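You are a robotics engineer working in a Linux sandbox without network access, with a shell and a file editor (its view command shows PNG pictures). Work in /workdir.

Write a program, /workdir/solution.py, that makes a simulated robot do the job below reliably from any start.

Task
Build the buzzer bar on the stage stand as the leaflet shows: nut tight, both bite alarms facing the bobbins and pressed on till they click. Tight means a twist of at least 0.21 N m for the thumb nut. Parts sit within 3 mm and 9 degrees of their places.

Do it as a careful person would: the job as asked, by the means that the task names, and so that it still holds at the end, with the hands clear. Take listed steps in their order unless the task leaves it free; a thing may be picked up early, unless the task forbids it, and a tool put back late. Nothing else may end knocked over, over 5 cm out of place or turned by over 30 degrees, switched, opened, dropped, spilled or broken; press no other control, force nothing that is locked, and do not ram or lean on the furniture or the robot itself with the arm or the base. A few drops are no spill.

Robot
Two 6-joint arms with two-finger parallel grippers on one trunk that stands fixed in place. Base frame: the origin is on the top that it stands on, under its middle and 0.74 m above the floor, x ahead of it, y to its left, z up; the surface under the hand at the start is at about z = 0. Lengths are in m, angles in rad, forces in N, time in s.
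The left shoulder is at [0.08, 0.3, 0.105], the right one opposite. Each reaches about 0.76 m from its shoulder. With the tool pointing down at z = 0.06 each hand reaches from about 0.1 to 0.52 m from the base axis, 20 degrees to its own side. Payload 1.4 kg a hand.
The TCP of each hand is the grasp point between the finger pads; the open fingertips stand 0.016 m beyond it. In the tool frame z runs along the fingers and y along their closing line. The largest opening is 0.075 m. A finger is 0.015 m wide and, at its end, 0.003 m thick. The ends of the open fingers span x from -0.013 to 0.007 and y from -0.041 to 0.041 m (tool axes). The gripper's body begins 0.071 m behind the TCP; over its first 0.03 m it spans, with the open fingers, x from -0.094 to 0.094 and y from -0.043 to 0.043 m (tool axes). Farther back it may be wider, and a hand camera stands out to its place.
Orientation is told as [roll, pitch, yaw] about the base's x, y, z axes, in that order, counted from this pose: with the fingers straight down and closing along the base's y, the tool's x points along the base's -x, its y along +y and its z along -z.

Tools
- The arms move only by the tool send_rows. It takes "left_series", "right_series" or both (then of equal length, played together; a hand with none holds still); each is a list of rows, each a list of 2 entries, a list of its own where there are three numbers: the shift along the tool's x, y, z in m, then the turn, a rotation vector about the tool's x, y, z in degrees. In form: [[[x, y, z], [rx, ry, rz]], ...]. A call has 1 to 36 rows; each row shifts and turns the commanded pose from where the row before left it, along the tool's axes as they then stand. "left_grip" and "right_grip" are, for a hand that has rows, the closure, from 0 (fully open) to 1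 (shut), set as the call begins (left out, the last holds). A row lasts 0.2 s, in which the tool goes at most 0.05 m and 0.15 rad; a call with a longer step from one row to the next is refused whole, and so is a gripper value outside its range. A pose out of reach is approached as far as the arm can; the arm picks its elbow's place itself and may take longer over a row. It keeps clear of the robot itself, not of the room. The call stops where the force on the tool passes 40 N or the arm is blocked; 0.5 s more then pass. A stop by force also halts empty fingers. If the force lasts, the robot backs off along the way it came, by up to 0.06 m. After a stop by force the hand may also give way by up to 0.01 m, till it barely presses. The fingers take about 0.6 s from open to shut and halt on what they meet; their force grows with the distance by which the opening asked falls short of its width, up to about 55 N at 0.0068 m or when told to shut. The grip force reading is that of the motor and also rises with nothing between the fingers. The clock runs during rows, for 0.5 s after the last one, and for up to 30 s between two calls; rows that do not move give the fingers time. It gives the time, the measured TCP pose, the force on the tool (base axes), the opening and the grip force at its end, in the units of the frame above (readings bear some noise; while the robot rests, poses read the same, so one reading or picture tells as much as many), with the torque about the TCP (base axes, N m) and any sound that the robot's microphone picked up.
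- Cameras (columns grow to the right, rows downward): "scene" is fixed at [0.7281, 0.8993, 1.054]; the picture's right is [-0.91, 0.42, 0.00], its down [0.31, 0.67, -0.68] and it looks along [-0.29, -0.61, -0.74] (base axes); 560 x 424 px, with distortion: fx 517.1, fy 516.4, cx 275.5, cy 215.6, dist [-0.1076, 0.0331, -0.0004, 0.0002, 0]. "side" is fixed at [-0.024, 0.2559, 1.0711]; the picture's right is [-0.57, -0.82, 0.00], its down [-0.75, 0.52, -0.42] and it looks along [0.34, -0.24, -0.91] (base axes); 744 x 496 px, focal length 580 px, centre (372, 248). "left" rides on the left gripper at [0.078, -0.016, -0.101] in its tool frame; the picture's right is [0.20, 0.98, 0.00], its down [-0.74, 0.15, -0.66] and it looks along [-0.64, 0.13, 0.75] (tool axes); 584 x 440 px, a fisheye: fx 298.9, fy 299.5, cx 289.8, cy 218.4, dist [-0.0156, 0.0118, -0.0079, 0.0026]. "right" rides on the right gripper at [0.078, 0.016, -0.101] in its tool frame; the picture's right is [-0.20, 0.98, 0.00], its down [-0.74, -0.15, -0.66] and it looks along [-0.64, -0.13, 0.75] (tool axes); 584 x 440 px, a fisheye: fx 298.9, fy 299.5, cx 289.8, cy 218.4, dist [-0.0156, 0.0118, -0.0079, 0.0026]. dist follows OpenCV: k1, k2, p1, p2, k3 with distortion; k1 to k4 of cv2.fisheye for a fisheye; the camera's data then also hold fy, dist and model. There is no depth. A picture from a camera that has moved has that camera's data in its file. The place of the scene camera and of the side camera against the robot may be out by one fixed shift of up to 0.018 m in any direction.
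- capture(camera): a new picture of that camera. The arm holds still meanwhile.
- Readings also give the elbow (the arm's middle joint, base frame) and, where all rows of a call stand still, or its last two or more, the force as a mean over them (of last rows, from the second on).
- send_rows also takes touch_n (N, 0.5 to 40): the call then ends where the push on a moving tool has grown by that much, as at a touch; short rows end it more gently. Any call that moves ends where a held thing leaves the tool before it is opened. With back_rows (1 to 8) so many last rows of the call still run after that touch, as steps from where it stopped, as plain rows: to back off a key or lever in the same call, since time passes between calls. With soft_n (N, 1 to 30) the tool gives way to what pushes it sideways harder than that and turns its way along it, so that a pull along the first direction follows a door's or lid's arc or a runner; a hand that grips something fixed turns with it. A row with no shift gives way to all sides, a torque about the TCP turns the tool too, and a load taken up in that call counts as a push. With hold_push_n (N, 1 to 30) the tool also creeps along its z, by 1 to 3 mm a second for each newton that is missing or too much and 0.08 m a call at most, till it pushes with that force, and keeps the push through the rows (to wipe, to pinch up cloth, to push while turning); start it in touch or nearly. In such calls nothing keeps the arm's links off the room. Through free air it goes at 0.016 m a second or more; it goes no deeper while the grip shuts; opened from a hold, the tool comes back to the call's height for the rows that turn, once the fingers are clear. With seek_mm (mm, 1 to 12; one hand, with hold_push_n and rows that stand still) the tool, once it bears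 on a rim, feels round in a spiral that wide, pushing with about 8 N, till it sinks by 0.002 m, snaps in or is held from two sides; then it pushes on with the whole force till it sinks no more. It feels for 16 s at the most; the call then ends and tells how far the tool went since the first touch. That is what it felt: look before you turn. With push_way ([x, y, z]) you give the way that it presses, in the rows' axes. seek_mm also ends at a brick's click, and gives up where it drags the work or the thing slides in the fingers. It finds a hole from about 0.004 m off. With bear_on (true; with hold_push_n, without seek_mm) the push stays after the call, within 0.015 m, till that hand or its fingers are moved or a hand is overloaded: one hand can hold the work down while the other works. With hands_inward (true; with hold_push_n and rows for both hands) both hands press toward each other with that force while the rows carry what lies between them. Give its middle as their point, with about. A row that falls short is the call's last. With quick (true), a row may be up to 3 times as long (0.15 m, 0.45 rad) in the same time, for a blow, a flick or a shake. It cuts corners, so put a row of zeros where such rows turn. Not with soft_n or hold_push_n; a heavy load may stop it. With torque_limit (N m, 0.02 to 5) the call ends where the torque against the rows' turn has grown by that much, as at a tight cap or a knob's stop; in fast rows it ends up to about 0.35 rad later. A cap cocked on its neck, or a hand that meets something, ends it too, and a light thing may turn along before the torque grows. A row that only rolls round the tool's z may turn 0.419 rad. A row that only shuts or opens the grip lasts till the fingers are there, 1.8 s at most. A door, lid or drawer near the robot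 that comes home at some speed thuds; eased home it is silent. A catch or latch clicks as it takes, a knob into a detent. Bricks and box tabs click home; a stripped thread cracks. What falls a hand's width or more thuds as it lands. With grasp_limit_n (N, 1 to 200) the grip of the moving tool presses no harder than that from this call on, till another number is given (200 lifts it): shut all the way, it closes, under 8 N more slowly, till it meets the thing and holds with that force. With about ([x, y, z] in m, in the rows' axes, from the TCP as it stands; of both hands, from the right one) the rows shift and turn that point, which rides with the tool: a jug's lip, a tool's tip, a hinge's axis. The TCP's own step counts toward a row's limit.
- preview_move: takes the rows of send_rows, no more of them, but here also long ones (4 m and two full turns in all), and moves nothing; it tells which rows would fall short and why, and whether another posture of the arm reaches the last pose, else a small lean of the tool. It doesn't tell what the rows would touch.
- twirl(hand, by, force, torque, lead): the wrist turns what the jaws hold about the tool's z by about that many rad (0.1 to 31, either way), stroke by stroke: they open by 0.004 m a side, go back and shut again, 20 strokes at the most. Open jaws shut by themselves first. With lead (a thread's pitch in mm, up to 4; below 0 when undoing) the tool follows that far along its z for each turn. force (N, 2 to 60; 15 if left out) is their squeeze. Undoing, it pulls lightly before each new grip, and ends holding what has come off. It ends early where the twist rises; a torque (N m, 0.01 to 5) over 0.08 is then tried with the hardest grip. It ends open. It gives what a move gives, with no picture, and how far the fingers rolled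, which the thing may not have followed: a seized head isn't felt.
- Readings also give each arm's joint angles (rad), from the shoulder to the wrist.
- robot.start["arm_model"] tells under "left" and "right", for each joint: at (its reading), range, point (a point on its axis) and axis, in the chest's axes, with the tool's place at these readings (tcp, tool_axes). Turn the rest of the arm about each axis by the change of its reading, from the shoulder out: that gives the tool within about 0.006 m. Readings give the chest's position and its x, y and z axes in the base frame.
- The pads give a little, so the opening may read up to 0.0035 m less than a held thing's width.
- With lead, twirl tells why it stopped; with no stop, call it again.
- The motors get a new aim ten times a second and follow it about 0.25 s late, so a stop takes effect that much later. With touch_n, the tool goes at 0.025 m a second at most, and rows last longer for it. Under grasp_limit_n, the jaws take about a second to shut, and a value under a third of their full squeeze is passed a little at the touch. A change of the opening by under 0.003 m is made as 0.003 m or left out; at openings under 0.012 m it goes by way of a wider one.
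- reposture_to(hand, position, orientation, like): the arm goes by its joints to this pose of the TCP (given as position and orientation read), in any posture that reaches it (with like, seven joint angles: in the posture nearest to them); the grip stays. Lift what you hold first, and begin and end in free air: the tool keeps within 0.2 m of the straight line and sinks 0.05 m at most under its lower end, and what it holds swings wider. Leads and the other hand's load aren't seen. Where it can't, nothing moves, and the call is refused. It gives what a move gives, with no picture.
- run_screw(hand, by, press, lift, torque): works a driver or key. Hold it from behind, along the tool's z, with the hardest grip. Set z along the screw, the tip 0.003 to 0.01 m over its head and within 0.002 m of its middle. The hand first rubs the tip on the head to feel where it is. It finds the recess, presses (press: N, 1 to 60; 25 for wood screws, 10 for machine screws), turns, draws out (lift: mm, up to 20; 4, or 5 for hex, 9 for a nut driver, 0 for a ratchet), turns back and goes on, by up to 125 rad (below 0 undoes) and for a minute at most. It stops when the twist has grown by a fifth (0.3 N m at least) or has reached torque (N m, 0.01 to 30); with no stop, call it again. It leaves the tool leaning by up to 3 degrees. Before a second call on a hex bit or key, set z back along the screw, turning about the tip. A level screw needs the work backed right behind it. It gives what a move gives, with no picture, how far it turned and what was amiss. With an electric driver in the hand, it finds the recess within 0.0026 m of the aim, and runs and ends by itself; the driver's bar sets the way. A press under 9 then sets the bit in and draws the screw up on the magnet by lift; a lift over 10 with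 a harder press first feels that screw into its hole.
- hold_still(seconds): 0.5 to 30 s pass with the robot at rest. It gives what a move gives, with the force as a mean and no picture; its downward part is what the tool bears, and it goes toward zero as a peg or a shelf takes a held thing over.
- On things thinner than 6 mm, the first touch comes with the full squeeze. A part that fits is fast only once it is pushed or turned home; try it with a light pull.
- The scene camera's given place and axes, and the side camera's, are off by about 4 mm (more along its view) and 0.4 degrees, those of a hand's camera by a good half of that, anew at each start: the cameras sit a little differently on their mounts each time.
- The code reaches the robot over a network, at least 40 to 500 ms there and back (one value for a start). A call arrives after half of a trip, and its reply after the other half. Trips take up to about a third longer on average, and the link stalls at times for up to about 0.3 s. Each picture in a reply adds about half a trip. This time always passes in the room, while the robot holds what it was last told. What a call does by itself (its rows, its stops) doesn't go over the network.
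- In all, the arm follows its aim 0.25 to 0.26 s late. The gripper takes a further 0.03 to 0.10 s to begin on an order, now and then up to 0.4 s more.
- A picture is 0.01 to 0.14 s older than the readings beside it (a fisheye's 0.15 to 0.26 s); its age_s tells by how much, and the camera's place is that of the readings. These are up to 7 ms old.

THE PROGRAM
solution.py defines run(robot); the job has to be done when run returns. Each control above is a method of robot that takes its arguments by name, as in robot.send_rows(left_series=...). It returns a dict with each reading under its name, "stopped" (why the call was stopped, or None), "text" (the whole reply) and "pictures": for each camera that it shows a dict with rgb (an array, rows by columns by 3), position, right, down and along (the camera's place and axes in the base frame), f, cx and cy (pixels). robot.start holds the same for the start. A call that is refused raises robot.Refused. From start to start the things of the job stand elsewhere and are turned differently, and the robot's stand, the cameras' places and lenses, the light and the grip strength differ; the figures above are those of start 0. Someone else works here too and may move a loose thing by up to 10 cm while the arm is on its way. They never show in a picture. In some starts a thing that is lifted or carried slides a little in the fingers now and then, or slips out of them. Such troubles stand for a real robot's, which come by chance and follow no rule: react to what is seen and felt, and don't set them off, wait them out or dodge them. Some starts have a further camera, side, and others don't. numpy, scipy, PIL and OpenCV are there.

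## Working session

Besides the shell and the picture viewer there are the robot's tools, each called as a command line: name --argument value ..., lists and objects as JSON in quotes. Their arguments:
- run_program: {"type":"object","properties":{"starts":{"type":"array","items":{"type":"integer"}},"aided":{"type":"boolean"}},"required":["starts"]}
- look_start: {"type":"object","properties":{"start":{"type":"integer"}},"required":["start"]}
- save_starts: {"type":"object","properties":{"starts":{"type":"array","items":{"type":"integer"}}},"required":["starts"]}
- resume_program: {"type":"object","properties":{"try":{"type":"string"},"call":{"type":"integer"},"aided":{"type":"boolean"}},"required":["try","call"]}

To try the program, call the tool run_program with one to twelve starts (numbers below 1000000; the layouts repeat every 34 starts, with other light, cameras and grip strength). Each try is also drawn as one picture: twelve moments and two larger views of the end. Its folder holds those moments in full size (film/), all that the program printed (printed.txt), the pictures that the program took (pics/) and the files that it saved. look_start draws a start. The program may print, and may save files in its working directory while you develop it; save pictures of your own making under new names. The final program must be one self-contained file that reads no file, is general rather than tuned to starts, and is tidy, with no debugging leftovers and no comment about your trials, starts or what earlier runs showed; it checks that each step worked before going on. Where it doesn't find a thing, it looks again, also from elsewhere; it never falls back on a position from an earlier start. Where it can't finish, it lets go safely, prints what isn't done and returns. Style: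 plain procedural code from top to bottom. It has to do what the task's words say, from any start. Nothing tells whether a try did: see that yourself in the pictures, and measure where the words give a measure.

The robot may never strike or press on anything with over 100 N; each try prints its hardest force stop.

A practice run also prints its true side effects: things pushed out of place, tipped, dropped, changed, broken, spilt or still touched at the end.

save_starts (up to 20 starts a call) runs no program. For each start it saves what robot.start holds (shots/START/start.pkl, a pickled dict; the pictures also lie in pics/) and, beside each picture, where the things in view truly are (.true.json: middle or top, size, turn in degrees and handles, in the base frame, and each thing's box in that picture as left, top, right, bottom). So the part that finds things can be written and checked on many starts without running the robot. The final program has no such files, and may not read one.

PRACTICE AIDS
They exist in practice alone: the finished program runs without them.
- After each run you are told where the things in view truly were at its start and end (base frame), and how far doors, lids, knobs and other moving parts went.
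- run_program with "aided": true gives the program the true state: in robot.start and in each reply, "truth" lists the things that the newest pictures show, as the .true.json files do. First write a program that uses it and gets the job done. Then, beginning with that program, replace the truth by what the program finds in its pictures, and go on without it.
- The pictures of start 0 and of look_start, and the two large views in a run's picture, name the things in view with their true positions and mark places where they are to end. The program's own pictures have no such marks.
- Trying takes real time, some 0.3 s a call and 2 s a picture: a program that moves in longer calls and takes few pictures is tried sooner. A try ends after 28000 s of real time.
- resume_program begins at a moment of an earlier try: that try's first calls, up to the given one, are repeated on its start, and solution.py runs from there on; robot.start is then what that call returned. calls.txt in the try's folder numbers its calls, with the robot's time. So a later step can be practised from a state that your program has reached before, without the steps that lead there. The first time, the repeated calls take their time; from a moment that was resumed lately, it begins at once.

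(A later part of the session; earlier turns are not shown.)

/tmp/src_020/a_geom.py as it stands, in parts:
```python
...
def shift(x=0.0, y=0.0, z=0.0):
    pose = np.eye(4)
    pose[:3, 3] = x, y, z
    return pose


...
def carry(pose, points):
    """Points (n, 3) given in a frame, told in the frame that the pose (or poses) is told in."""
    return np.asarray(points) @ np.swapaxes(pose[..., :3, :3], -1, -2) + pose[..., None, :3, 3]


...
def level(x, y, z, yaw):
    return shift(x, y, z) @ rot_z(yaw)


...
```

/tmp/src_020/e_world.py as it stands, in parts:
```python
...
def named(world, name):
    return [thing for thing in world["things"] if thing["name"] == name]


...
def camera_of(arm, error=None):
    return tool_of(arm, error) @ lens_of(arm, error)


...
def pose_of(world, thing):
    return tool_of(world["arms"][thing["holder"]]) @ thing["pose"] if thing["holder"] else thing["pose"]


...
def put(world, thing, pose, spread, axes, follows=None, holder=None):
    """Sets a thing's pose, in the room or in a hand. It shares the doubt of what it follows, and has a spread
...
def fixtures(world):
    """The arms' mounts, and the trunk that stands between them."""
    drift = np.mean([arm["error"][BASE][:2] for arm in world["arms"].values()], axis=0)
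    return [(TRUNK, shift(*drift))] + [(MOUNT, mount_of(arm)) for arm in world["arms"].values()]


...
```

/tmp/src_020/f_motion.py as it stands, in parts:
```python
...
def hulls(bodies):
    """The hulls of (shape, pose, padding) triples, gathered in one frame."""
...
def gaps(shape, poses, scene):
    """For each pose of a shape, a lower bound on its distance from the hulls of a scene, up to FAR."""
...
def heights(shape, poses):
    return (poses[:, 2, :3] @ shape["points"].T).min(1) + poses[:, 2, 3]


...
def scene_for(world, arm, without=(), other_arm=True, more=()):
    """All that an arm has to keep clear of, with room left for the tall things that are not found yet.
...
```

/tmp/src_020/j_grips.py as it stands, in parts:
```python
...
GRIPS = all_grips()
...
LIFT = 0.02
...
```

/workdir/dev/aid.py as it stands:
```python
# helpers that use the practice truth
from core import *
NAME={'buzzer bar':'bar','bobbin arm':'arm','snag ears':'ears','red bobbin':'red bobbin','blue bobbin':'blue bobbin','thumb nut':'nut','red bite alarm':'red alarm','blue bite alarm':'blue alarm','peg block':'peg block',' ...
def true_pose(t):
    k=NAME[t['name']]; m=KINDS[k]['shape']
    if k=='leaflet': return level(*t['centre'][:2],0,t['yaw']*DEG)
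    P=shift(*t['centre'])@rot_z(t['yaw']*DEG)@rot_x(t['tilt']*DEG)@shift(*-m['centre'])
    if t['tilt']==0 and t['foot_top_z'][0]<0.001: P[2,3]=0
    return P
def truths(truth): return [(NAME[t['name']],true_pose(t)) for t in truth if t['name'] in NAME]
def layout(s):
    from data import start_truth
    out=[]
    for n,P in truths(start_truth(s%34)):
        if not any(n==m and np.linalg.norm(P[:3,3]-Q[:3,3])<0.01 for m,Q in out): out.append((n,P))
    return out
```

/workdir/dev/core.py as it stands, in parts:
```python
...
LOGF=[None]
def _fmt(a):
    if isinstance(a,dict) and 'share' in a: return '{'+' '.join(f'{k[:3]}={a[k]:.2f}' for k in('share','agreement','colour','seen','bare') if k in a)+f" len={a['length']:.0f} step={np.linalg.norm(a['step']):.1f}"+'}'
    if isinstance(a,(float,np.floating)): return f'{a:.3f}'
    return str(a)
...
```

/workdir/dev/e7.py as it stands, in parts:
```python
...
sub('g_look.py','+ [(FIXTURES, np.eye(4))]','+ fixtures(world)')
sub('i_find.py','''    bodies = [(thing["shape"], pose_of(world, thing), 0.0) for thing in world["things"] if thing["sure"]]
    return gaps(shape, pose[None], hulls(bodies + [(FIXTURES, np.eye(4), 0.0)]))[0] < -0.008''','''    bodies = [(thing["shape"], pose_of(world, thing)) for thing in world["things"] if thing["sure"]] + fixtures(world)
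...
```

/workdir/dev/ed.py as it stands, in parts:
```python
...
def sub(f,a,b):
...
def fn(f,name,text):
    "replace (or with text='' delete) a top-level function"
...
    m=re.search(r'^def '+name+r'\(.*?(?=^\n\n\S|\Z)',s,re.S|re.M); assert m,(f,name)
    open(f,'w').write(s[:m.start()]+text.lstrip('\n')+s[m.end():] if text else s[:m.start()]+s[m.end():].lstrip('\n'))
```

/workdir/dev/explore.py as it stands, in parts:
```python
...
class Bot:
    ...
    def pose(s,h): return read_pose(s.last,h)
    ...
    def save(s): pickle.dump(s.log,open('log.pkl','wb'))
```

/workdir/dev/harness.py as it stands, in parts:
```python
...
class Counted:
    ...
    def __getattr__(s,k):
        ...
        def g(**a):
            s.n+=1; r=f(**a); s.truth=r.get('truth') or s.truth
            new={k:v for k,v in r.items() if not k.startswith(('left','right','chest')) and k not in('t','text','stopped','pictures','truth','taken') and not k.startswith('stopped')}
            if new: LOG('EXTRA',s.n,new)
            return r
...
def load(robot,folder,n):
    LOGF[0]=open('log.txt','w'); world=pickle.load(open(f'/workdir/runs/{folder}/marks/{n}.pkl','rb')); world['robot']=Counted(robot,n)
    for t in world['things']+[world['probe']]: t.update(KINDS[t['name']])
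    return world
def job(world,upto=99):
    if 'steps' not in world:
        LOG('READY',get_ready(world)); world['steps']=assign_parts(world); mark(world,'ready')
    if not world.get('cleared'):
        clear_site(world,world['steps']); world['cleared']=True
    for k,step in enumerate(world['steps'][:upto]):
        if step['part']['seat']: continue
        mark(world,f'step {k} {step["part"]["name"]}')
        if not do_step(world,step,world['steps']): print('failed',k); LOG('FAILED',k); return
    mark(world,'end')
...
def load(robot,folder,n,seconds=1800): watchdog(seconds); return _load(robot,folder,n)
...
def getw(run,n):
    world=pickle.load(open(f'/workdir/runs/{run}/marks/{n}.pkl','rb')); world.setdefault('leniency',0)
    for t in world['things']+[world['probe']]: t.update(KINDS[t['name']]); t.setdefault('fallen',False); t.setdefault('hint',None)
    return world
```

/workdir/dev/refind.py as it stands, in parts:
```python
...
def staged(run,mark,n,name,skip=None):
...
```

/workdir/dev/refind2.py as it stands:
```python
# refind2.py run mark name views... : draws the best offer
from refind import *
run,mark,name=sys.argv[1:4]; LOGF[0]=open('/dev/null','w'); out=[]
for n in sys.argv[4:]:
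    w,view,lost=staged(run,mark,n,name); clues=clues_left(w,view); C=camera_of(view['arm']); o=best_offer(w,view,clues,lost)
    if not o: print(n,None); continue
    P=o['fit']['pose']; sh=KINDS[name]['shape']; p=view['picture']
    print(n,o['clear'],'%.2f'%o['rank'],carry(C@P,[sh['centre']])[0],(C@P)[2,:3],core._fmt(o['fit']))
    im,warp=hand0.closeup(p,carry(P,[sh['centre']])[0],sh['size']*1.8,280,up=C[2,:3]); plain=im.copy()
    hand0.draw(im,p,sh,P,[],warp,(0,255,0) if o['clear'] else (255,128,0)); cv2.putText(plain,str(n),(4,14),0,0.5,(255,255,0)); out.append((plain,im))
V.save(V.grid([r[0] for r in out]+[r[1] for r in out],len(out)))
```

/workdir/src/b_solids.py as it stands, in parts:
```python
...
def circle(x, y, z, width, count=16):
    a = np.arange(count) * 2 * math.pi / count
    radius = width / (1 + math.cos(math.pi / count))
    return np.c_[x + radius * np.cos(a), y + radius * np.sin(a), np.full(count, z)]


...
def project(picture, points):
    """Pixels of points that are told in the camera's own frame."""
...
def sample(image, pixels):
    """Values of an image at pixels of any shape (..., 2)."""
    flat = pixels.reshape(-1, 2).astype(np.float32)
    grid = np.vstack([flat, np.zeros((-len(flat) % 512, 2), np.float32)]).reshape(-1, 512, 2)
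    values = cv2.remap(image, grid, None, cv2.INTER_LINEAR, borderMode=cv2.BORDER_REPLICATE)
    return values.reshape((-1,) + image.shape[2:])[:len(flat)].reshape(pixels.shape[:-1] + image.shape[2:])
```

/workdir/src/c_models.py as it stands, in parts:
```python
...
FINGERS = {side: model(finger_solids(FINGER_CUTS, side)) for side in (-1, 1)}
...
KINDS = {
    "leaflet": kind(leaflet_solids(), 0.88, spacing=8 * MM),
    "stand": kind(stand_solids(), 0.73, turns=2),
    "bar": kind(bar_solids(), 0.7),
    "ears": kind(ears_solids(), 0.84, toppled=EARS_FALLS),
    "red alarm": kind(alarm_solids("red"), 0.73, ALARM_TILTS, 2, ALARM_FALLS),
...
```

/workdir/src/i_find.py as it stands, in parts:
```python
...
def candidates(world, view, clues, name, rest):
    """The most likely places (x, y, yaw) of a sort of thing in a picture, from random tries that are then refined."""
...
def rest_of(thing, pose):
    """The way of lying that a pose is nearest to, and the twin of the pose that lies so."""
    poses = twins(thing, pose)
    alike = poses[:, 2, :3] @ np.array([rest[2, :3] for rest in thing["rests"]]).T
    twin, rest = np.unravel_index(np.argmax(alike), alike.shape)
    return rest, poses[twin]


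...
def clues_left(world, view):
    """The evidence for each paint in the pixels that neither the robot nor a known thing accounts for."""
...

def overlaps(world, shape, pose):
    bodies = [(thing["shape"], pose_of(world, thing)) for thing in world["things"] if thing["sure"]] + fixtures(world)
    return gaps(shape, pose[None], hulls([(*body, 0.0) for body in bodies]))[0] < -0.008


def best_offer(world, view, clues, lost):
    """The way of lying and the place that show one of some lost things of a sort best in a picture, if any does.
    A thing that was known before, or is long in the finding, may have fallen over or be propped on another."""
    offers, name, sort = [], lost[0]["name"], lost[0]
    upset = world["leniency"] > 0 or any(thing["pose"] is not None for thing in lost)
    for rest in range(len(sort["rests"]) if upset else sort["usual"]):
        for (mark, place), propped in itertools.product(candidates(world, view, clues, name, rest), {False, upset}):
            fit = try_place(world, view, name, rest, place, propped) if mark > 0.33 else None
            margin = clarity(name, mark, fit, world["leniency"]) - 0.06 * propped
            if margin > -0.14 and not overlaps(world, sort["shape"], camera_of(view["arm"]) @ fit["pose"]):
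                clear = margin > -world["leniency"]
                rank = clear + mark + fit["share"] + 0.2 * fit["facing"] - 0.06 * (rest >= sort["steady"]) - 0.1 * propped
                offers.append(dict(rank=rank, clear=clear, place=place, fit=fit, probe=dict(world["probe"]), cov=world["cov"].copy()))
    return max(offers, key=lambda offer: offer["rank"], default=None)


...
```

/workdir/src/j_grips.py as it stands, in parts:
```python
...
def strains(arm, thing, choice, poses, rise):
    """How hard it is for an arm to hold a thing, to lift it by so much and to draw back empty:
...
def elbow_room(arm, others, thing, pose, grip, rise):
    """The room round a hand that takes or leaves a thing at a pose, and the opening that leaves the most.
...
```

```bash
cd /workdir/dev; cat refind.py; cat core.py; grep -n "MARK" ../runs/020_start111/log.txt | tail -8; grep -n "look 6[0-2] " -A14 ../runs/020_start111/log.txt | cut -c1-170 | head -60
```

```text
# refind.py run mark name x y views... : offers per rest for a lost thing, in saved views
from cu import *
import core,time
def staged(run,mark,n,name,skip=None):
    w=getw(run,mark); d=getv(run,n)
    for t,(nm,P,sure,_) in zip([t for t in w['things'] if t['pose'] is not None],d['things']): t.update(pose=P,holder=None,sure=sure)
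    arm=w['arms'][d['hand']]; arm['opening']=d['opening']; arm['load']=None; partner(w,arm)['q']=parked(partner(w,arm)); partner(w,arm)['load']=None
    lost=[t for t in named(w,name) if not t['seat']][:1]; lost[0]['sure']=False
    view=view_from(w,arm,d['pic'])
    for t in w['things']:
        if t['sure']: follow_thing(w,view,t,False)
    return w,view,lost
if __name__=='__main__':
  run,mark,name=sys.argv[1:4]; at=np.array(sys.argv[4:6],float); LOGF[0]=open('/dev/null','w')
  for n in sys.argv[6:]:
    w,view,lost=staged(run,mark,n,name); clues=clues_left(w,view); C=camera_of(view['arm']); out=[]; t0=time.time()
    px=project(view['picture'],carry(inv(C),[np.r_[at,0.01]])); 
    if sample(view['free'],px)[0]<0.3: continue
    for rest in range(len(KINDS[name]['rests'])):
        for mark_,place in candidates(w,view,clues,name,rest):
            fit=try_place(w,view,name,rest,place,False) if mark_>0.2 else None
            if fit: out.append((mark_+fit['share'],f"r{rest} d{np.linalg.norm(carry(C@fit['pose'],[KINDS[name]['shape']['centre']])[0,:2]-at)*1e3:.0f} y{yaw_of(C@fit['pose']@inv(KINDS[name]['rests'][rest]))/DEG:.0f} m{mark_:.2f} s{fit['share']:.2f} a{fit['agreement']:.2f} l{fit['length']:.0f} c{clarity(name,mark_,fit,0):.2f}"))
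    print(n,'%.2f'%np.linalg.norm(C[:3,3]-np.r_[at,0]),'%.0fs'%(time.time()-t0),' | '.join(o[1] for o in sorted(out)[::-1][:3]),flush=True)
import glob as _g,pickle,sys,time,json
LOGF=[None]
def _fmt(a):
    if isinstance(a,dict) and 'share' in a: return '{'+' '.join(f'{k[:3]}={a[k]:.2f}' for k in('share','agreement','colour','seen','bare') if k in a)+f" len={a['length']:.0f} step={np.linalg.norm(a['step']):.1f}"+'}'
    if isinstance(a,(float,np.floating)): return f'{a:.3f}'
    return str(a)
def LOG(*a):
    if LOGF[0]: print(*map(_fmt,a),file=LOGF[0],flush=True)
for _f in sorted(_g.glob('/workdir/src/[a-x]_*.py')): exec(compile(open(_f).read(),_f,'exec'))
np.set_printoptions(precision=3,suppress=True,linewidth=170)
def LOGVIEW(world,view): pass
def MARK(world,name): pass
def tilt_of(pose): return math.acos(np.clip(pose[2, 2], -1, 1))
286:MARK lined 68 178.400 look 28
314:MARK step nut 80 194.100 look 30
390:MARK lined 98 229.700 look 37
471:MARK snug 151 427.400 look 43
486:MARK step arm 157 437.900 look 44
577:MARK lined 191 508.100 look 56
606:MARK step arm 203 523.800 look 58
1117:MARK FAILED 338 883.700 look 115
619:look 60 right
620-   seen stand True 1.000 135.482 -0.013 0.942 {sha=0.80 agr=-0.04 col=0.00 see=1.00 len=697 step=1.3}
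621-   seen arm True 1.000 64.281 0.229 0.760 {sha=0.77 agr=0.81 col=0.00 see=1.00 len=208 step=2.5}
622-   seen bar True 1.000 83.849 0.076 0.543 {sha=0.84 agr=0.09 col=0.00 see=1.00 len=416 step=1.0}
623-   seen nut True 0.977 30.359 0.060 0.507 {sha=0.94 agr=0.32 col=0.00 see=1.00 len=88 step=1.2}
624-   seen red bobbin True 1.000 32.931 0.154 0.454 {sha=0.82 agr=0.71 col=0.72 see=1.00 len=194 step=3.0}
625-   seen ears True 0.458 189.116 0.052 1.015 {sha=0.86 agr=0.80 col=0.00 see=0.37 len=467 step=1.5}
626-   seen peg block True 1.000 36.453 -0.186 2.667 {sha=0.62 agr=-0.36 col=0.00 see=1.00 len=14 step=0.6}
627-   seen arm True 1.000 143.617 0.232 1.214 {sha=0.77 agr=0.75 col=0.00 see=1.00 len=611 step=2.5}
628-at grip [ 0.738  0.3   -0.042 -2.249 -0.589 -1.95 ] [-0.3, -0.9, 0.7]
629-closed 25.100 25.600 34.300
630:look 61 right
631-   seen stand True 0.968 135.734 -0.020 1.040 {sha=0.79 agr=-0.03 col=0.00 see=0.97 len=685 step=0.7}
632-   seen arm True 1.000 65.319 0.301 0.744 {sha=0.84 agr=0.75 col=0.00 see=1.00 len=203 step=1.9}
633-   seen bar True 0.988 75.002 0.059 0.554 {sha=0.80 agr=0.23 col=0.00 see=0.99 len=397 step=1.9}
634-   seen nut True 0.721 25.658 0.070 0.513 {sha=0.91 agr=0.56 col=0.00 see=0.51 len=35 step=1.9}
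635-   seen red bobbin True 1.000 33.322 0.196 0.463 {sha=0.87 agr=0.65 col=0.71 see=1.00 len=199 step=3.7}
636-   seen ears True 0.294 167.801 0.109 1.101 {sha=0.92 agr=0.74 col=0.00 see=0.26 len=353 step=1.2}
637-   seen arm True 0.885 151.061 0.147 2.608 {sha=0.69 agr=0.66 col=0.00 see=0.91 len=610 step=2.5}
638-FIT arm 0.631
639-go right 0.620
640-HEARD 214 thud
641-HALT stopped in row 14 (right hand): the held thing left the tool; the commanded pose is now the measured one [] [0.4, -0.2, 2.1]
642-LOST arm
643-go right 0.274
644:look 62 right
645-   seen red bobbin True 0.852 29.528 0.203 0.911 {sha=0.87 agr=0.72 col=0.75 see=0.85 len=152 step=2.7}
646-   seen red alarm True 0.693 37.086 0.147 0.718 {sha=0.85 agr=0.78 col=0.79 see=0.72 len=134 step=0.7}
647-   seen leaflet True 0.212 104.076 0.119 1.122 {sha=0.97 agr=0.99 col=0.00 see=0.19 len=149 step=0.2}
648-   seen ears True 1.000 184.191 0.082 0.899 {sha=0.89 agr=0.78 col=0.00 see=1.00 len=830 step=1.3}
649-   seen blue bobbin True 0.531 22.505 0.121 0.578 {sha=0.79 agr=0.75 col=0.76 see=0.44 len=69 step=1.7}
650-   seen ears True 0.990 59.054 -0.031 0.508 {sha=0.88 agr=0.01 col=0.00 see=1.00 len=254 step=1.0}
651-   seen peg block True 0.237 112.937 0.167 8.226 {sha=0.89 agr=0.22 col=0.00 see=0.29 len=165 step=1.2}
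652-   unclear arm False 11.805 -0.722 {sha=0.07 agr=-0.97 col=0.00 see=1.00 len=386 step=2.5}
653-   vague arm False 1.000 95.839 -0.716 11.805 {sha=0.08 agr=-0.99 col=0.00 see=1.00 len=392 step=3.1}
654-hint arm [ 0.57  -0.082  2.346] [0. 0. 1.] 1.261 {sha=0.65 agr=0.82 col=0.00 see=1.00 len=41 step=0.7}
655-go right 0.591
656-look 63 right
657-   seen leaflet True 0.596 471.210 0.117 1.196 {sha=0.97 agr=0.97 col=0.00 see=0.59 len=789 step=3.6}
658-go left 0.369
```

```bash
cd /workdir/dev; cat > t10.py <<'E'
from refind import *
LOGF[0]=open('/dev/null','w')
w,view,lost=staged('020_start111','203','61','arm'); clues=clues_left(w,view); C=camera_of(view['arm']); o=best_offer(w,view,clues,lost)
print([(t['name'],t['sure']) for t in w['things']])
im=view['picture']['rgb'].copy(); m=(np.abs(clues).sum(0)==0)
im2=im.copy(); im2[m]=im2[m]//2+np.array([0,0,120],np.uint8)
if o:
    print(o['clear'],o['rank'],core._fmt(o['fit']),(C@o['fit']['pose'])[:3,3])
    for x,y in project(view['picture'],carry(o['fit']['pose'],KINDS['arm']['shape']['at'])): cv2.circle(im2,(int(x),int(y)),0,(0,255,0))
V.save(np.hstack([im,im2]))
E
python3 t10.py
```

```text
[('leaflet', True), ('stand', True), ('bar', True), ('ears', True), ('ears', True), ('red alarm', True), ('blue alarm', True), ('peg block', True), ('peg block', True), ('nut', True), ('red bobbin', True), ('blue bobbin', True), ('arm', True), ('arm', False)]
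True 2.048178708639455 {sha=0.65 agr=0.92 col=0.00 see=1.00 bar=0.81 len=144 step=4.8} [0.263 0.012 0.017]
```

View /workdir/pics/a.png

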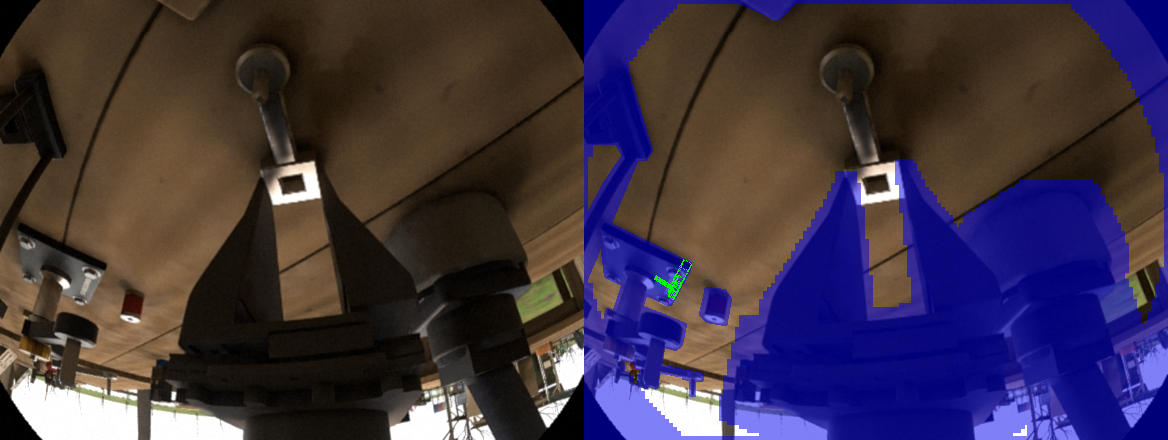

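```bash
cd /workdir/dev; cat >> t10.py <<'E'
print(o['place'],o['probe']['pose'][:3], o['probe']['fallen'])
for r in range(6):
    print(r,[(round(float(m),2),p.round(3).tolist()) for m,p in candidates(w,view,clues,'arm',r)][:3])
print(named(w,'stand')[0]['pose'])
E
python3 t10.py
```

```text
[('leaflet', True), ('stand', True), ('bar', True), ('ears', True), ('ears', True), ('red alarm', True), ('blue alarm', True), ('peg block', True), ('peg block', True), ('nut', True), ('red bobbin', True), ('blue bobbin', True), ('arm', True), ('arm', False)]
True 2.048178708639455 {sha=0.65 agr=0.92 col=0.00 see=1.00 bar=0.81 len=144 step=4.8} [0.263 0.012 0.017]
[ 0.245  0.021 -0.52 ] [[ 0.297 -0.656  0.694  0.245]
 [-0.17  -0.752 -0.637  0.021]
 [ 0.94   0.071 -0.335  0.015]] True
0 [(0.53, [0.329, 0.114, -0.674]), (0.52, [0.636, 0.504, -2.182]), (0.52, [0.582, 0.414, 2.238])]
1 [(0.54, [0.532, 0.383, -2.927]), (0.53, [0.552, 0.365, -1.666]), (0.53, [0.533, 0.376, -1.364])]
2 [(0.54, [0.275, 0.062, 0.94]), (0.52, [0.405, 0.06, 0.522]), (0.5, [0.497, 0.297, 1.121])]
3 [(0.58, [0.283, 0.037, -0.904]), (0.56, [0.268, 0.01, -0.836]), (0.51, [0.533, 0.374, -1.409])]
4 [(0.57, [0.244, 0.023, -0.567]), (0.55, [0.538, 0.352, -0.321]), (0.53, [0.277, 0.051, -0.341])]
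5 [(0.53, [0.481, 0.092, 1.886]), (0.5, [0.325, 0.114, -3.605]), (0.49, [0.523, 0.559, 3.114])]
[[-0.703  0.711  0.002  0.328]
 [-0.711 -0.703 -0.004  0.021]
 [-0.001 -0.004  1.    -0.   ]
 [ 0.     0.     0.     1.   ]]
```

```bash
cd /workdir; grep -h "^found" runs/02*_start*/log.txt runs/019*/log.txt | python3 -c "
import sys,re,collections,numpy as np
D=collections.defaultdict(list)
for l in sys.stdin:
    n=l.split('[')[0][6:].strip(); D[n].append(float(re.search(r'step=([\d.]+)',l).group(1)))
for n,v in D.items(): print(n,len(v),np.percentile(v,[50,80,90,100]).round(1))
"
```

```text
bar 28 [1.1 1.4 1.7 5. ]
ears 58 [0.9 1.4 2.1 4.3]
red alarm 39 [1.2 2.3 3.3 5.1]
peg block 72 [2.6 3.1 3.3 4.9]
nut 35 [0.6 0.8 1.2 2.1]
red bobbin 44 [1.2 1.6 2.  2.2]
arm 86 [1.7 2.6 3.  4.4]
blue alarm 31 [1.9 4.2 4.5 5.7]
blue bobbin 38 [1.3 1.7 1.9 2.4]
stand 31 [1.4 2.  2.4 3.9]
leaflet 29 [2.3 3.6 4.2 5.3]
```

```bash
cd /workdir/dev; cat > e8.py <<'E'
from ed import *
fn('i_find.py','overlaps','''def stands_free(world, view, clues, shape, pose):
    """Whether a shape at a pose in the camera's frame is neither inside a known thing nor just a part of its picture."""
    bodies = [(thing["shape"], pose_of(world, thing)) for thing in world["things"] if thing["sure"]] + fixtures(world)
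    gap = gaps(shape, camera_of(view["arm"]) @ pose[None], hulls([(*body, 0.0) for body in bodies]))[0]
    return gap > -0.008 and (sample(clues[0], project(view["picture"], carry(pose, shape["at"]))) != 0).mean() > 0.35
''')
sub('i_find.py','''not overlaps(world, sort["shape"], camera_of(view["arm"]) @ fit["pose"])''','''stands_free(world, view, clues, sort["shape"], fit["pose"])''')
E
cat ed.py; python3 e8.py; python3 refind2.py 020_start111 203 arm 61 65 66 81 86 103 110 112 113
```

```text
import re
def sub(f,a,b):
    f='/workdir/src/'+f.removesuffix('.py')+'.py'; s=open(f).read(); assert s.count(a)==1,(f,a[:60],s.count(a)); open(f,'w').write(s.replace(a,b))
def fn(f,name,text):
    "replace (or with text='' delete) a top-level function"
    f='/workdir/src/'+f.removesuffix('.py')+'.py'; s=open(f).read()
    m=re.search(r'^def '+name+r'\(.*?(?=^\n\n\S|\Z)',s,re.S|re.M); assert m,(f,name)
    open(f,'w').write(s[:m.start()]+text.lstrip('\n')+s[m.end():] if text else s[:m.start()]+s[m.end():].lstrip('\n'))
61 False 1.18 [0.625 0.541 0.014] [0.019 0.021 1.   ] {sha=0.65 agr=0.65 col=0.00 see=1.00 bar=0.94 len=92 step=2.4}
65 True 2.30 [ 0.231 -0.046  0.003] [-0.964  0.093 -0.249] {sha=0.54 agr=0.81 col=0.00 see=1.00 bar=1.00 len=268 step=2.4}
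66 False 1.18 [ 0.228 -0.04   0.007] [-0.931  0.042 -0.362] {sha=0.51 agr=0.61 col=0.00 see=1.00 bar=1.00 len=391 step=1.0}
81 True 2.45 [ 0.22  -0.037  0.004] [-0.848  0.047 -0.528] {sha=0.77 agr=0.94 col=0.00 see=1.00 bar=1.00 len=273 step=4.7}
86 None
103 False 1.23 [ 0.23  -0.038  0.007] [-0.929  0.058 -0.367] {sha=0.48 agr=0.82 col=0.00 see=1.00 bar=1.00 len=270 step=1.2}
110 True 2.14 [ 0.223 -0.036  0.005] [-0.903  0.062 -0.425] {sha=0.67 agr=0.72 col=0.00 see=0.92 bar=1.00 len=251 step=2.3}
112 True 2.36 [ 0.225 -0.038  0.008] [-0.86   0.041 -0.508] {sha=0.72 agr=0.92 col=0.00 see=1.00 bar=1.00 len=313 step=4.1}
113 True 2.34 [ 0.226 -0.037  0.008] [-0.885  0.03  -0.465] {sha=0.70 agr=0.80 col=0.00 see=1.00 bar=1.00 len=327 step=3.2}
```

```bash
cd /workdir; cp solution.py /tmp/solution_020.py; cat > solution.py <<'E'
import sys; sys.path.insert(0,'/workdir/dev')
from harness import *
def run(robot):
    world=load(robot,'020_start111',338)
    job(world,4)
E
cd dev; sed -n 1,60p dry.py
```

```text
# offline smoke test of the motion logic with the kinematic robot and a true world
from plan1 import *
import core
def nolook(world,arm):
    world['looks']+=1
    for t in world['things']:
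        if t['sure']: t['last']=world['looks']; t['sights']=5
core.look=nolook
class F2(Fake):
    def send_rows(s,**k):
        r=super().send_rows(**k)
        for h in HANDS:
            r[h+'_ft_torque']=np.array([0,0,0.6]); r[h+'_finger_force']=0
            if s.open[h]<0.001: r[h+'_grip_width']=s.width
        r['heard']='snap'
        if 'torque_limit' in k: r['stopped']='torque'
        return r
pk=core.pick_up
def pick(world,thing,hold):
    world['robot'].width=hold['grip']['width']; return pk(world,thing,hold)
core.pick_up=pick
tg=core.tighten
def tight(world,step):
    world['robot'].width=0.03; tg(world,step); step['part']['pose']=seat_of(world,step); return True
core.tighten=tight
def dump(world,tag,more=None): pickle.dump((dict(world,robot=None,things=[{k:v for k,v in t.items() if not isinstance(k,tuple)} for t in world['things']]) if 0 else world,more),open(f'/tmp/{tag}{world["n"]}.pkl','wb'))
rt=core.route
def rt2(world,arm,goal,scene,opening):
    r=rt(world,arm,goal,scene,opening)
    if r is None:
        world.setdefault('stuck',[]).append(0); len(world['stuck'])==1 and dump(world,'route',(arm['hand'],goal,opening))
        LOG('noroute',arm['q'],goal,room(arm,np.array([arm['q'],goal]),scene,opening,load_of(arm)),partner(world,arm)['q'])
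    return r
core.route=rt2
def dry(s):
    world=true_world(s)
    if not world: return f'{s} no pegs'
    if any(not t['sure'] for t in world['things']): 
        for t in world['things']:
            if not t['sure']: t['skip']=True
    world['robot']=F2(s); world['n']=s; t0=time.time(); LOGF[0]=open(f'/tmp/dry{s}.txt','w')
    for t in world['things']: t['sights']=5
    for arm in world['arms'].values(): rise(world,arm)
    steps=assign_parts(world); clear_site(world,steps); bad=[]
    for k,st in enumerate(steps):
        if st['part'].get('skip'): st['part'].update(sure=True); note_seated(world,st,0.1); continue
        if not do_step(world,st,steps): bad.append(k); dump(world,'fail',(steps,k)); break
    L=open(f'/tmp/dry{s}.txt').read(); W=[float(l.split()[1]) for l in L.split('\n') if l.startswith('watch')]
    return f"{s} {time.time()-t0:.0f}s rows {world['robot'].rows} picks {L.count('PICK')} noroute {L.count('t None')} noplan {L.count('no plan')} failed {bad} watch {np.round(W,2)}"
if __name__=='__main__':
    from multiprocessing import Pool
    for r in Pool(int(__import__("os").environ.get("NP",2))).imap(dry,map(int,sys.argv[1:])): print(r,flush=True)
```

```bash
cd /workdir/dev; timeout 500 python3 dry.py 1 2 5 2>&1 | tail -20
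```

```text
1 121s rows 1348 picks 12 noroute 0 noplan 0 failed [] watch [0.6  0.24 0.3  0.3  0.17 0.11 0.32 0.3  0.15 0.17]
2 109s rows 1703 picks 16 noroute 1 noplan 0 failed [] watch [0.37 0.41 0.37 0.36 0.24 0.3  0.5  0.63 0.2  0.05]
5 95s rows 1896 picks 17 noroute 0 noplan 0 failed [] watch [0.38 0.2  0.33 0.36 0.15 0.2  0.21 0.25 0.16 0.11]
```

resume_program --try "020_start111" --call 338

```text
start 111: the program ran to its end; ended at 1741 s after 389 calls; force stops 6, the hardest at 56 N; side effects: none; picture: runs/021_start111/film.png
truly, at the start (base frame, m): buzzer bar middle [0.324, 0.161, 0.022], turned -45.0 degrees; bobbin arm middle [0.457, 0.174, 0.014], turned 69.0 degrees; snag ears middle [0.679, 0.161, 0.06], turned -126.0 degrees; red bobbin middle [0.267, 0.07, 0.014], turned 42.0 degrees; bobbin arm middle [0.115, -0.095, 0.014], turned 9.0 degrees; snag ears middle [0.243, -0.127, 0.06], turned 77.0 degrees; blue bobbin middle [0.139, 0.182, 0.014], turned -157.0 degrees; thumb nut middle [0.47, 0.071, 0.006], turned -150.0 degrees; red bite alarm middle [0.568, 0.085, 0.016], turned 172.0 degrees; blue bite alarm middle [0.187, 0.034, 0.016], turned 97.0 degrees; peg block middle [0.141, -0.198, 0.012], turned -135.0 degrees; leaflet middle [0.508, -0.237, 0.133], turned -143.0 degrees; peg block middle [0.552, 0.212, 0.012], turned -135.0 degrees
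truly, at the end (base frame, m): buzzer bar middle [0.321, 0.032, 0.084], turned -135.0 degrees; bobbin arm middle [0.351, 0.122, 0.089], turned -135.0 degrees; snag ears middle [0.679, 0.161, 0.06], turned -126.0 degrees; red bobbin middle [0.344, 0.255, 0.014], turned -125.0 degrees; bobbin arm middle [0.229, -0.04, 0.009], turned -176.0 degrees; snag ears middle [0.417, 0.271, 0.06], turned -100.0 degrees; blue bobbin middle [0.3, 0.366, 0.014], turned -39.0 degrees; thumb nut middle [0.332, 0.021, 0.082], turned -150.0 degrees; red bite alarm middle [0.286, 0.299, 0.044], turned 175.0 degrees; blue bite alarm middle [0.378, 0.389, 0.044], turned 30.0 degrees; peg block middle [0.141, -0.198, 0.012], turned -135.0 degrees; peg block middle [0.552, 0.212, 0.012], turned -135.0 degrees; leaflet middle [0.508, -0.237, 0.133], turned -143.0 degrees
failed 3
```

```bash
cd /workdir; cat dev/lg.sh; grep -v "^   \|^look\|^go " runs/021_start111/log.txt | cut -c1-200 | head -120
```

```text
#!/bin/bash
# short log of a run
grep -v '^   seen\|^   vague\|^look\|^found\|^lined\|^lower\|^wring\|^turned\|TRUTH\|^   shifted\|^at grip\|^site\|^   ON\|^wiggle\|taken\|^closed\|^down\|^press\|^go\|^watch' /workdir/runs/$1/log.txt | sed 's/^\(PICK [a-z ]* [0-9.]*\) .*\(\[[^[]*\]\)$/\1 \2/' | uniq -c | sed 's/^ *1 //' | cut -c1-${2:-90}
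site nut 0.316 0.316 True
PICK nut left 0.290 0.038 0.000 [-0.002  0.     0.018  0.     2.88   0.   ] [0.329 0.027 0.094]
at grip [-0.223  0.245  0.064 -0.899 -0.501  5.755] [-2.9, 4.3, -1.0]
closed 28.500 29.400 35.800
PUT nut [ 0.125 -0.072  0.   ]
HALT stopped in row 3 (left hand): the held thing left the tool; the commanded pose is now the measured one [] [0.5, 0.4, -2.7]
LOST nut
hint nut [ 0.436 -0.056  1.349] [0. 0. 1.] 1.130 {sha=0.78 agr=0.82 col=0.00 see=1.00 bar=0.51 len=39 step=2.2}
hint nut [ 0.513  0.018 -0.322] [0. 1. 0.] 1.172 {sha=0.79 agr=0.77 col=0.00 see=1.00 bar=0.57 len=34 step=1.0}
PICK red bobbin left 0.121 0.033 0.000 [-0.001  0.     0.02   0.     2.775  0.   ] [0.264 0.074 0.02 ]
at grip [-0.238 -0.619 -0.418  3.415 -2.942  1.487] [-0.4, 1.2, 1.2]
closed 19.000 19.200 34.800
PUT red bobbin [ 0.121 -0.05   0.   ]
down [ 0.048  0.453 -0.591 -1.849  0.501 -1.467] [0.4, -2.8, 2.9]
site arm 0.253 0.405 True
PICK arm left 0.285 0.048 0.000 [-0.    -0.001  0.018 -2.177  2.177  0.095] [0.365 0.108 0.095]
hint nut [ 0.372 -0.057 -0.601] [0. 1. 0.] 1.155 {sha=0.74 agr=0.98 col=0.00 see=1.00 bar=0.37 len=44 step=2.4}
at grip [ 0.398  0.272  0.411  3.434  0.858 -0.828] [0.7, -0.6, 1.2]
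closed 25.100 25.600 33.100
PUT arm [0.399 0.252 0.   ]
EXTRA 457 {'stops so far': '1, the hardest at 53 N'}
HALT stopped in row 8 (left hand): the force on the tool passed its limit at 53 N (the readings are from after the stop); the commanded pose is now the measured one [] [-5.1, 3.4, 5.4]
hint nut [ 0.37  -0.095 -0.213] [0. 1. 0.] 1.111 {sha=0.79 agr=0.91 col=0.00 see=1.00 bar=0.43 len=42 step=3.1}
PUT arm [0.417 0.195 0.003]
EXTRA 459 {'stops so far': '2, the hardest at 53 N'}
HALT stopped in row 6 (left hand): the force on the tool passed its limit at 52 N (the readings are from after the stop); the commanded pose is now the measured one [] [-3.5, 2.0, 10.1]
PUT arm [0.441 0.194 0.003]
EXTRA 461 {'stops so far': '3, the hardest at 56 N'}
HALT stopped in row 7 (left hand): the force on the tool passed its limit at 56 N (the readings are from after the stop); the commanded pose is now the measured one [] [-6.8, 4.6, 10.8]
PUT arm [0.413 0.188 0.003]
EXTRA 463 {'stops so far': '4, the hardest at 56 N'}
HALT stopped in row 7 (left hand): the force on the tool passed its limit at 51 N (the readings are from after the stop); the commanded pose is now the measured one [] [-5.0, 3.7, 10.2]
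PUT arm [0.422 0.183 0.003]
EXTRA 464 {'stops so far': '5, the hardest at 56 N'}
HALT stopped in row 9 (left hand): the force on the tool passed its limit at 45 N (the readings are from after the stop); the commanded pose is now the measured one [] [1.8, 2.1, 8.1]
PUT arm [0.42  0.178 0.003]
EXTRA 465 {'stops so far': '6, the hardest at 56 N'}
HALT stopped in row 9 (left hand): the force on the tool passed its limit at 46 N (the readings are from after the stop); the commanded pose is now the measured one [] [5.5, 5.8, 8.6]
EXTRA 466 {'stops so far': '6, the hardest at 56 N'}
HALT stopped in row 5 (left hand): the held thing left the tool; the commanded pose is now the measured one [] [-0.2, 0.1, 0.1]
EXTRA 467 {'stops so far': '6, the hardest at 56 N'}
PICK red bobbin right 0.058 0.041 0.000 [-0.     0.     0.02   0.     3.019  0.   ] [ 0.118 -0.05   0.02 ]
EXTRA 468 {'stops so far': '6, the hardest at 56 N'}
found red bobbin [ 0.076  0.018 -0.299] [0. 0. 1.] 2.451 {sha=0.83 agr=0.68 col=0.23 see=0.89 bar=1.00 len=255 step=3.9}
pick: not there [-0.058  0.059  0.007  0.199  0.001  1.61 ]
EXTRA 470 {'stops so far': '6, the hardest at 56 N'}
EXTRA 472 {'stops so far': '6, the hardest at 56 N'}
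PICK red bobbin left 0.178 0.041 0.000 [ 0.001  0.     0.02  -0.    -2.653 -0.   ] [0.077 0.021 0.02 ]
EXTRA 473 {'stops so far': '6, the hardest at 56 N'}
EXTRA 475 {'stops so far': '6, the hardest at 56 N'}
EXTRA 477 {'stops so far': '6, the hardest at 56 N'}
EXTRA 478 {'stops so far': '6, the hardest at 56 N'}
at grip [ 0.216 -0.265  0.263 -6.278 -3.056 -0.33 ] [0.6, 0.6, 1.9]
EXTRA 479 {'stops so far': '6, the hardest at 56 N'}
closed 19.000 19.200 35.000
EXTRA 481 {'stops so far': '6, the hardest at 56 N'}
PUT red bobbin [0.337 0.261 0.   ]
EXTRA 482 {'stops so far': '6, the hardest at 56 N'}
EXTRA 484 {'stops so far': '6, the hardest at 56 N'}
EXTRA 485 {'stops so far': '6, the hardest at 56 N'}
down [-1.68   0.755  0.427 -1.041  9.489  0.557] [0.1, -0.5, 4.4]
EXTRA 486 {'stops so far': '6, the hardest at 56 N'}
EXTRA 487 {'stops so far': '6, the hardest at 56 N'}
site arm inf inf False
EXTRA 489 {'stops so far': '6, the hardest at 56 N'}
EXTRA 490 {'stops so far': '6, the hardest at 56 N'}
EXTRA 492 {'stops so far': '6, the hardest at 56 N'}
site ears 0.233 0.233 False
site red bobbin 0.061 0.061 False
MARK step 3 arm 493 1238.700
no plan arm
EXTRA 494 {'stops so far': '6, the hardest at 56 N'}
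EXTRA 496 {'stops so far': '6, the hardest at 56 N'}
EXTRA 498 {'stops so far': '6, the hardest at 56 N'}
EXTRA 500 {'stops so far': '6, the hardest at 56 N'}
EXTRA 502 {'stops so far': '6, the hardest at 56 N'}
EXTRA 504 {'stops so far': '6, the hardest at 56 N'}
EXTRA 506 {'stops so far': '6, the hardest at 56 N'}
EXTRA 508 {'stops so far': '6, the hardest at 56 N'}
EXTRA 510 {'stops so far': '6, the hardest at 56 N'}
no plan arm
EXTRA 512 {'stops so far': '6, the hardest at 56 N'}
EXTRA 514 {'stops so far': '6, the hardest at 56 N'}
EXTRA 516 {'stops so far': '6, the hardest at 56 N'}
EXTRA 518 {'stops so far': '6, the hardest at 56 N'}
EXTRA 520 {'stops so far': '6, the hardest at 56 N'}
EXTRA 522 {'stops so far': '6, the hardest at 56 N'}
EXTRA 524 {'stops so far': '6, the hardest at 56 N'}
EXTRA 526 {'stops so far': '6, the hardest at 56 N'}
EXTRA 528 {'stops so far': '6, the hardest at 56 N'}
EXTRA 530 {'stops so far': '6, the hardest at 56 N'}
EXTRA 532 {'stops so far': '6, the hardest at 56 N'}
EXTRA 534 {'stops so far': '6, the hardest at 56 N'}
EXTRA 536 {'stops so far': '6, the hardest at 56 N'}
EXTRA 538 {'stops so far': '6, the hardest at 56 N'}
EXTRA 540 {'stops so far': '6, the hardest at 56 N'}
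EXTRA 542 {'stops so far': '6, the hardest at 56 N'}
hint arm [ 0.627  0.329 -2.456] [-0.998  0.07  -0.001] 1.007 {sha=0.56 agr=0.71 col=0.00 see=1.00 bar=1.00 len=142 step=4.4}
EXTRA 544 {'stops so far': '6, the hardest at 56 N'}
EXTRA 546 {'stops so far': '6, the hardest at 56 N'}
EXTRA 548 {'stops so far': '6, the hardest at 56 N'}
EXTRA 550 {'stops so far': '6, the hardest at 56 N'}
EXTRA 552 {'stops so far': '6, the hardest at 56 N'}
EXTRA 554 {'stops so far': '6, the hardest at 56 N'}
EXTRA 556 {'stops so far': '6, the hardest at 56 N'}
EXTRA 558 {'stops so far': '6, the hardest at 56 N'}
EXTRA 560 {'stops so far': '6, the hardest at 56 N'}
EXTRA 562 {'stops so far': '6, the hardest at 56 N'}
no plan arm
EXTRA 564 {'stops so far': '6, the hardest at 56 N'}
EXTRA 566 {'stops so far': '6, the hardest at 56 N'}
EXTRA 568 {'stops so far': '6, the hardest at 56 N'}
EXTRA 570 {'stops so far': '6, the hardest at 56 N'}
EXTRA 572 {'stops so far': '6, the hardest at 56 N'}
EXTRA 574 {'stops so far': '6, the hardest at 56 N'}
EXTRA 576 {'stops so far': '6, the hardest at 56 N'}
no plan arm
EXTRA 578 {'stops so far': '6, the hardest at 56 N'}
EXTRA 580 {'stops so far': '6, the hardest at 56 N'}
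EXTRA 582 {'stops so far': '6, the hardest at 56 N'}
```

```bash
cd /workdir/dev; sed -i "s/    if not world.get('cleared'):/    if not any(t['seat'] for t in world['things']):/; s/'truth','taken')/'truth','taken','stops so far')/" harness.py; ls ../runs/021_start111/marks; grep "seen arm\|found arm\|vague arm" ../runs/021_start111/log.txt | tail -8 | cut -c1-150
cat > t11.py <<'E'
from harness import *
LOGF[0]=sys.stdout
w=getw('021_start111',493)
t=[t for t in named(w,'arm') if not t['seat']]
for x in t: print(x['pose'],x['sure'],x['fallen'],rest_of(x,x['pose'])[0])
t=[x for x in t if x['pose'][2,2]<0.5][0]
print('low',carry(t['pose'],t['shape']['points'])[:,2].min())
ch=GRIPS['arm']
for arm in w['arms'].values():
    S=strains(arm,t,ch,t['pose'][None],LIFT)[0,0]
    others=scene_for(w,arm,[t],other_arm=False)
    for k in np.flatnonzero(S<np.inf):
        tool=t['pose']@ch[k]['pose']; print(arm['hand'],k,round(S[k],2),tool[:3,3],tool[:3,2],tool[:3,1],elbow_room(arm,others,t,t['pose'],ch[k],LIFT))
tools=t['pose']@np.array([g['pose'] for g in ch]); print(np.c_[np.arange(len(ch)),heights(FINGERS[1],tools),tools[:,:3,2]][-40:])
E
python3 t11.py
```

```text
493.pkl
   seen arm True 0.913 48.718 0.148 0.690 {sha=0.69 agr=0.75 col=0.00 see=0.89 bar=1.00 len=229 step=0.9}
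   seen arm True 0.587 36.026 0.119 0.714 {sha=0.70 agr=0.41 col=0.00 see=0.65 bar=1.00 len=169 step=0.5}
   seen arm True 0.298 35.248 0.098 0.782 {sha=0.73 agr=0.08 col=0.00 see=0.49 bar=1.00 len=128 step=0.7}
   seen arm True 0.760 95.873 0.047 0.803 {sha=0.59 agr=0.94 col=0.00 see=0.83 bar=1.00 len=326 step=2.3}
   seen arm True 0.442 20.727 -0.017 1.349 {sha=0.52 agr=0.97 col=0.00 see=0.46 bar=1.00 len=90 step=2.6}
   seen arm True 0.596 78.828 0.234 0.879 {sha=0.77 agr=0.96 col=0.00 see=0.77 bar=0.94 len=331 step=2.4}
   seen arm True 0.923 92.532 0.198 0.761 {sha=0.74 agr=0.97 col=0.00 see=0.87 bar=1.00 len=348 step=4.3}
   seen arm True 0.538 91.941 0.012 0.790 {sha=0.55 agr=0.78 col=0.00 see=0.77 bar=1.00 len=317 step=1.1}
[[-0.663 -0.748 -0.012  0.526]
 [ 0.748 -0.663  0.024 -0.111]
 [-0.026  0.006  1.    -0.   ]
 [ 0.     0.     0.     1.   ]] True False 0Traceback (most recent call last):
  File "/workdir/dev/t11.py", line 6, in <module>
    t=[x for x in t if x['pose'][2,2]<0.5][0]
      ~~~~~~~~~~~~~~~~~~~~~~~~~~~~~~~~~~~~^^^
IndexError: list index out of range
```

```bash
cd /workdir; cat > solution.py <<'E'
import sys; sys.path.insert(0,'/workdir/dev')
from harness import *
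def run(robot):
    world=load(robot,'020_start111',338)
    t=[t for t in named(world,'arm') if not t['seat']][0]
    put(world,t,level(0.24,-0.08,0,1.0),np.r_[[0.005]*2,0.0002,0.005,0.005,0.2],shift(0.24,-0.08)); t.update(sure=False,sights=0,fallen=True,hint=None,failures=[])
    job(world,4)
E
```

```text
(no output)
```

resume_program --try "020_start111" --call 338

```text
start 111: the program ran to its end; ended at 1428 s after 213 calls; force stops 0; side effects: none; picture: runs/022_start111/film.png
truly, at the start (base frame, m): buzzer bar middle [0.324, 0.161, 0.022], turned -45.0 degrees; bobbin arm middle [0.457, 0.174, 0.014], turned 69.0 degrees; snag ears middle [0.679, 0.161, 0.06], turned -126.0 degrees; red bobbin middle [0.267, 0.07, 0.014], turned 42.0 degrees; bobbin arm middle [0.115, -0.095, 0.014], turned 9.0 degrees; snag ears middle [0.243, -0.127, 0.06], turned 77.0 degrees; blue bobbin middle [0.139, 0.182, 0.014], turned -157.0 degrees; thumb nut middle [0.47, 0.071, 0.006], turned -150.0 degrees; red bite alarm middle [0.568, 0.085, 0.016], turned 172.0 degrees; blue bite alarm middle [0.187, 0.034, 0.016], turned 97.0 degrees; peg block middle [0.141, -0.198, 0.012], turned -135.0 degrees; leaflet middle [0.508, -0.237, 0.133], turned -143.0 degrees; peg block middle [0.552, 0.212, 0.012], turned -135.0 degrees
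truly, at the end (base frame, m): buzzer bar middle [0.321, 0.032, 0.084], turned -135.0 degrees; bobbin arm middle [0.351, 0.122, 0.089], turned -135.0 degrees; snag ears middle [0.679, 0.161, 0.06], turned -126.0 degrees; red bobbin middle [0.336, 0.244, 0.014], turned -3.0 degrees; bobbin arm middle [0.229, -0.04, 0.009], turned -176.0 degrees; snag ears middle [0.405, 0.236, 0.06], turned -113.0 degrees; blue bobbin middle [0.312, 0.411, 0.014], turned -36.0 degrees; thumb nut middle [0.332, 0.021, 0.082], turned -151.0 degrees; red bite alarm middle [0.286, 0.299, 0.044], turned 175.0 degrees; blue bite alarm middle [0.378, 0.389, 0.044], turned 30.0 degrees; peg block middle [0.141, -0.198, 0.012], turned -135.0 degrees; leaflet middle [0.508, -0.237, 0.133], turned -143.0 degrees; peg block middle [0.552, 0.212, 0.012], turned -135.0 degrees
failed 3
```

```bash
cd /workdir; dev/lg.sh 022_start111 170 | head -70; grep "^found" runs/022_start111/log.txt | cut -c1-170
```

```text
MARK step 3 arm 338 883.700
   unclear arm False 11.467 -0.455 {sha=0.20 agr=-0.06 col=0.00 see=1.00 bar=0.73 len=362 step=3.7}
no plan arm
PICK red bobbin right 0.137 [0.264 0.074 0.02 ]
PUT red bobbin [0.106 0.003 0.   ]
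no plan arm
PICK red bobbin left 0.120 [0.105 0.003 0.02 ]
pick: not there [-0.     0.081 -0.     0.044  0.    -0.35 ]
PICK red bobbin left 0.124 [0.064 0.072 0.02 ]
PUT red bobbin [0.331 0.25  0.   ]
no plan arm
PICK ears right 0.131 [ 0.225 -0.12   0.042]
PUT ears [ 0.247 -0.138  0.   ]
no plan arm
PICK ears right 0.089 [ 0.251 -0.161  0.043]
PUT ears [ 0.216 -0.126  0.   ]
no plan arm
PICK ears right 0.135 [ 0.221 -0.15   0.043]
PUT ears [ 0.251 -0.146  0.   ]
no plan arm
PICK ears right 0.107 [ 0.253 -0.171  0.068]
PUT ears [ 0.31  -0.132  0.   ]
no plan arm
PICK ears right 0.109 [ 0.316 -0.156  0.068]
   unclear peg block True 6.083 -0.132 {sha=0.56 agr=0.39 col=0.00 see=0.66 bar=1.00 len=214 step=2.3}
PUT ears [ 0.123 -0.052  0.   ]
hint peg block [ 0.751  0.372 -1.661] [0. 0. 1.] 1.151 {sha=0.59 agr=0.51 col=0.00 see=0.95 bar=1.00 len=108 step=2.5}
no plan arm
PICK ears right 0.069 [ 0.118 -0.077  0.068]
PUT ears [ 0.13  -0.045  0.   ]
no plan arm
PICK ears left 0.070 [ 0.135 -0.067  0.068]
PUT ears [0.391 0.244 0.   ]
no plan arm
PICK blue bobbin left 0.214 [0.134 0.185 0.02 ]
PUT blue bobbin [0.112 0.047 0.   ]
no plan arm
PICK blue bobbin left 0.070 [0.111 0.047 0.02 ]
PUT blue bobbin [0.306 0.416 0.   ]
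      3 no plan arm
FAILED 3
found arm [ 0.208 -0.009 -3.092] [-0.94   0.071 -0.335] 2.264 {sha=0.80 agr=0.96 col=0.00 see=1.00 bar=0.69 len=241 step=1.4}
found red bobbin [0.063 0.071 0.897] [0. 0. 1.] 2.756 {sha=0.84 agr=0.77 col=0.53 see=1.00 bar=1.00 len=300 step=3.7}
```

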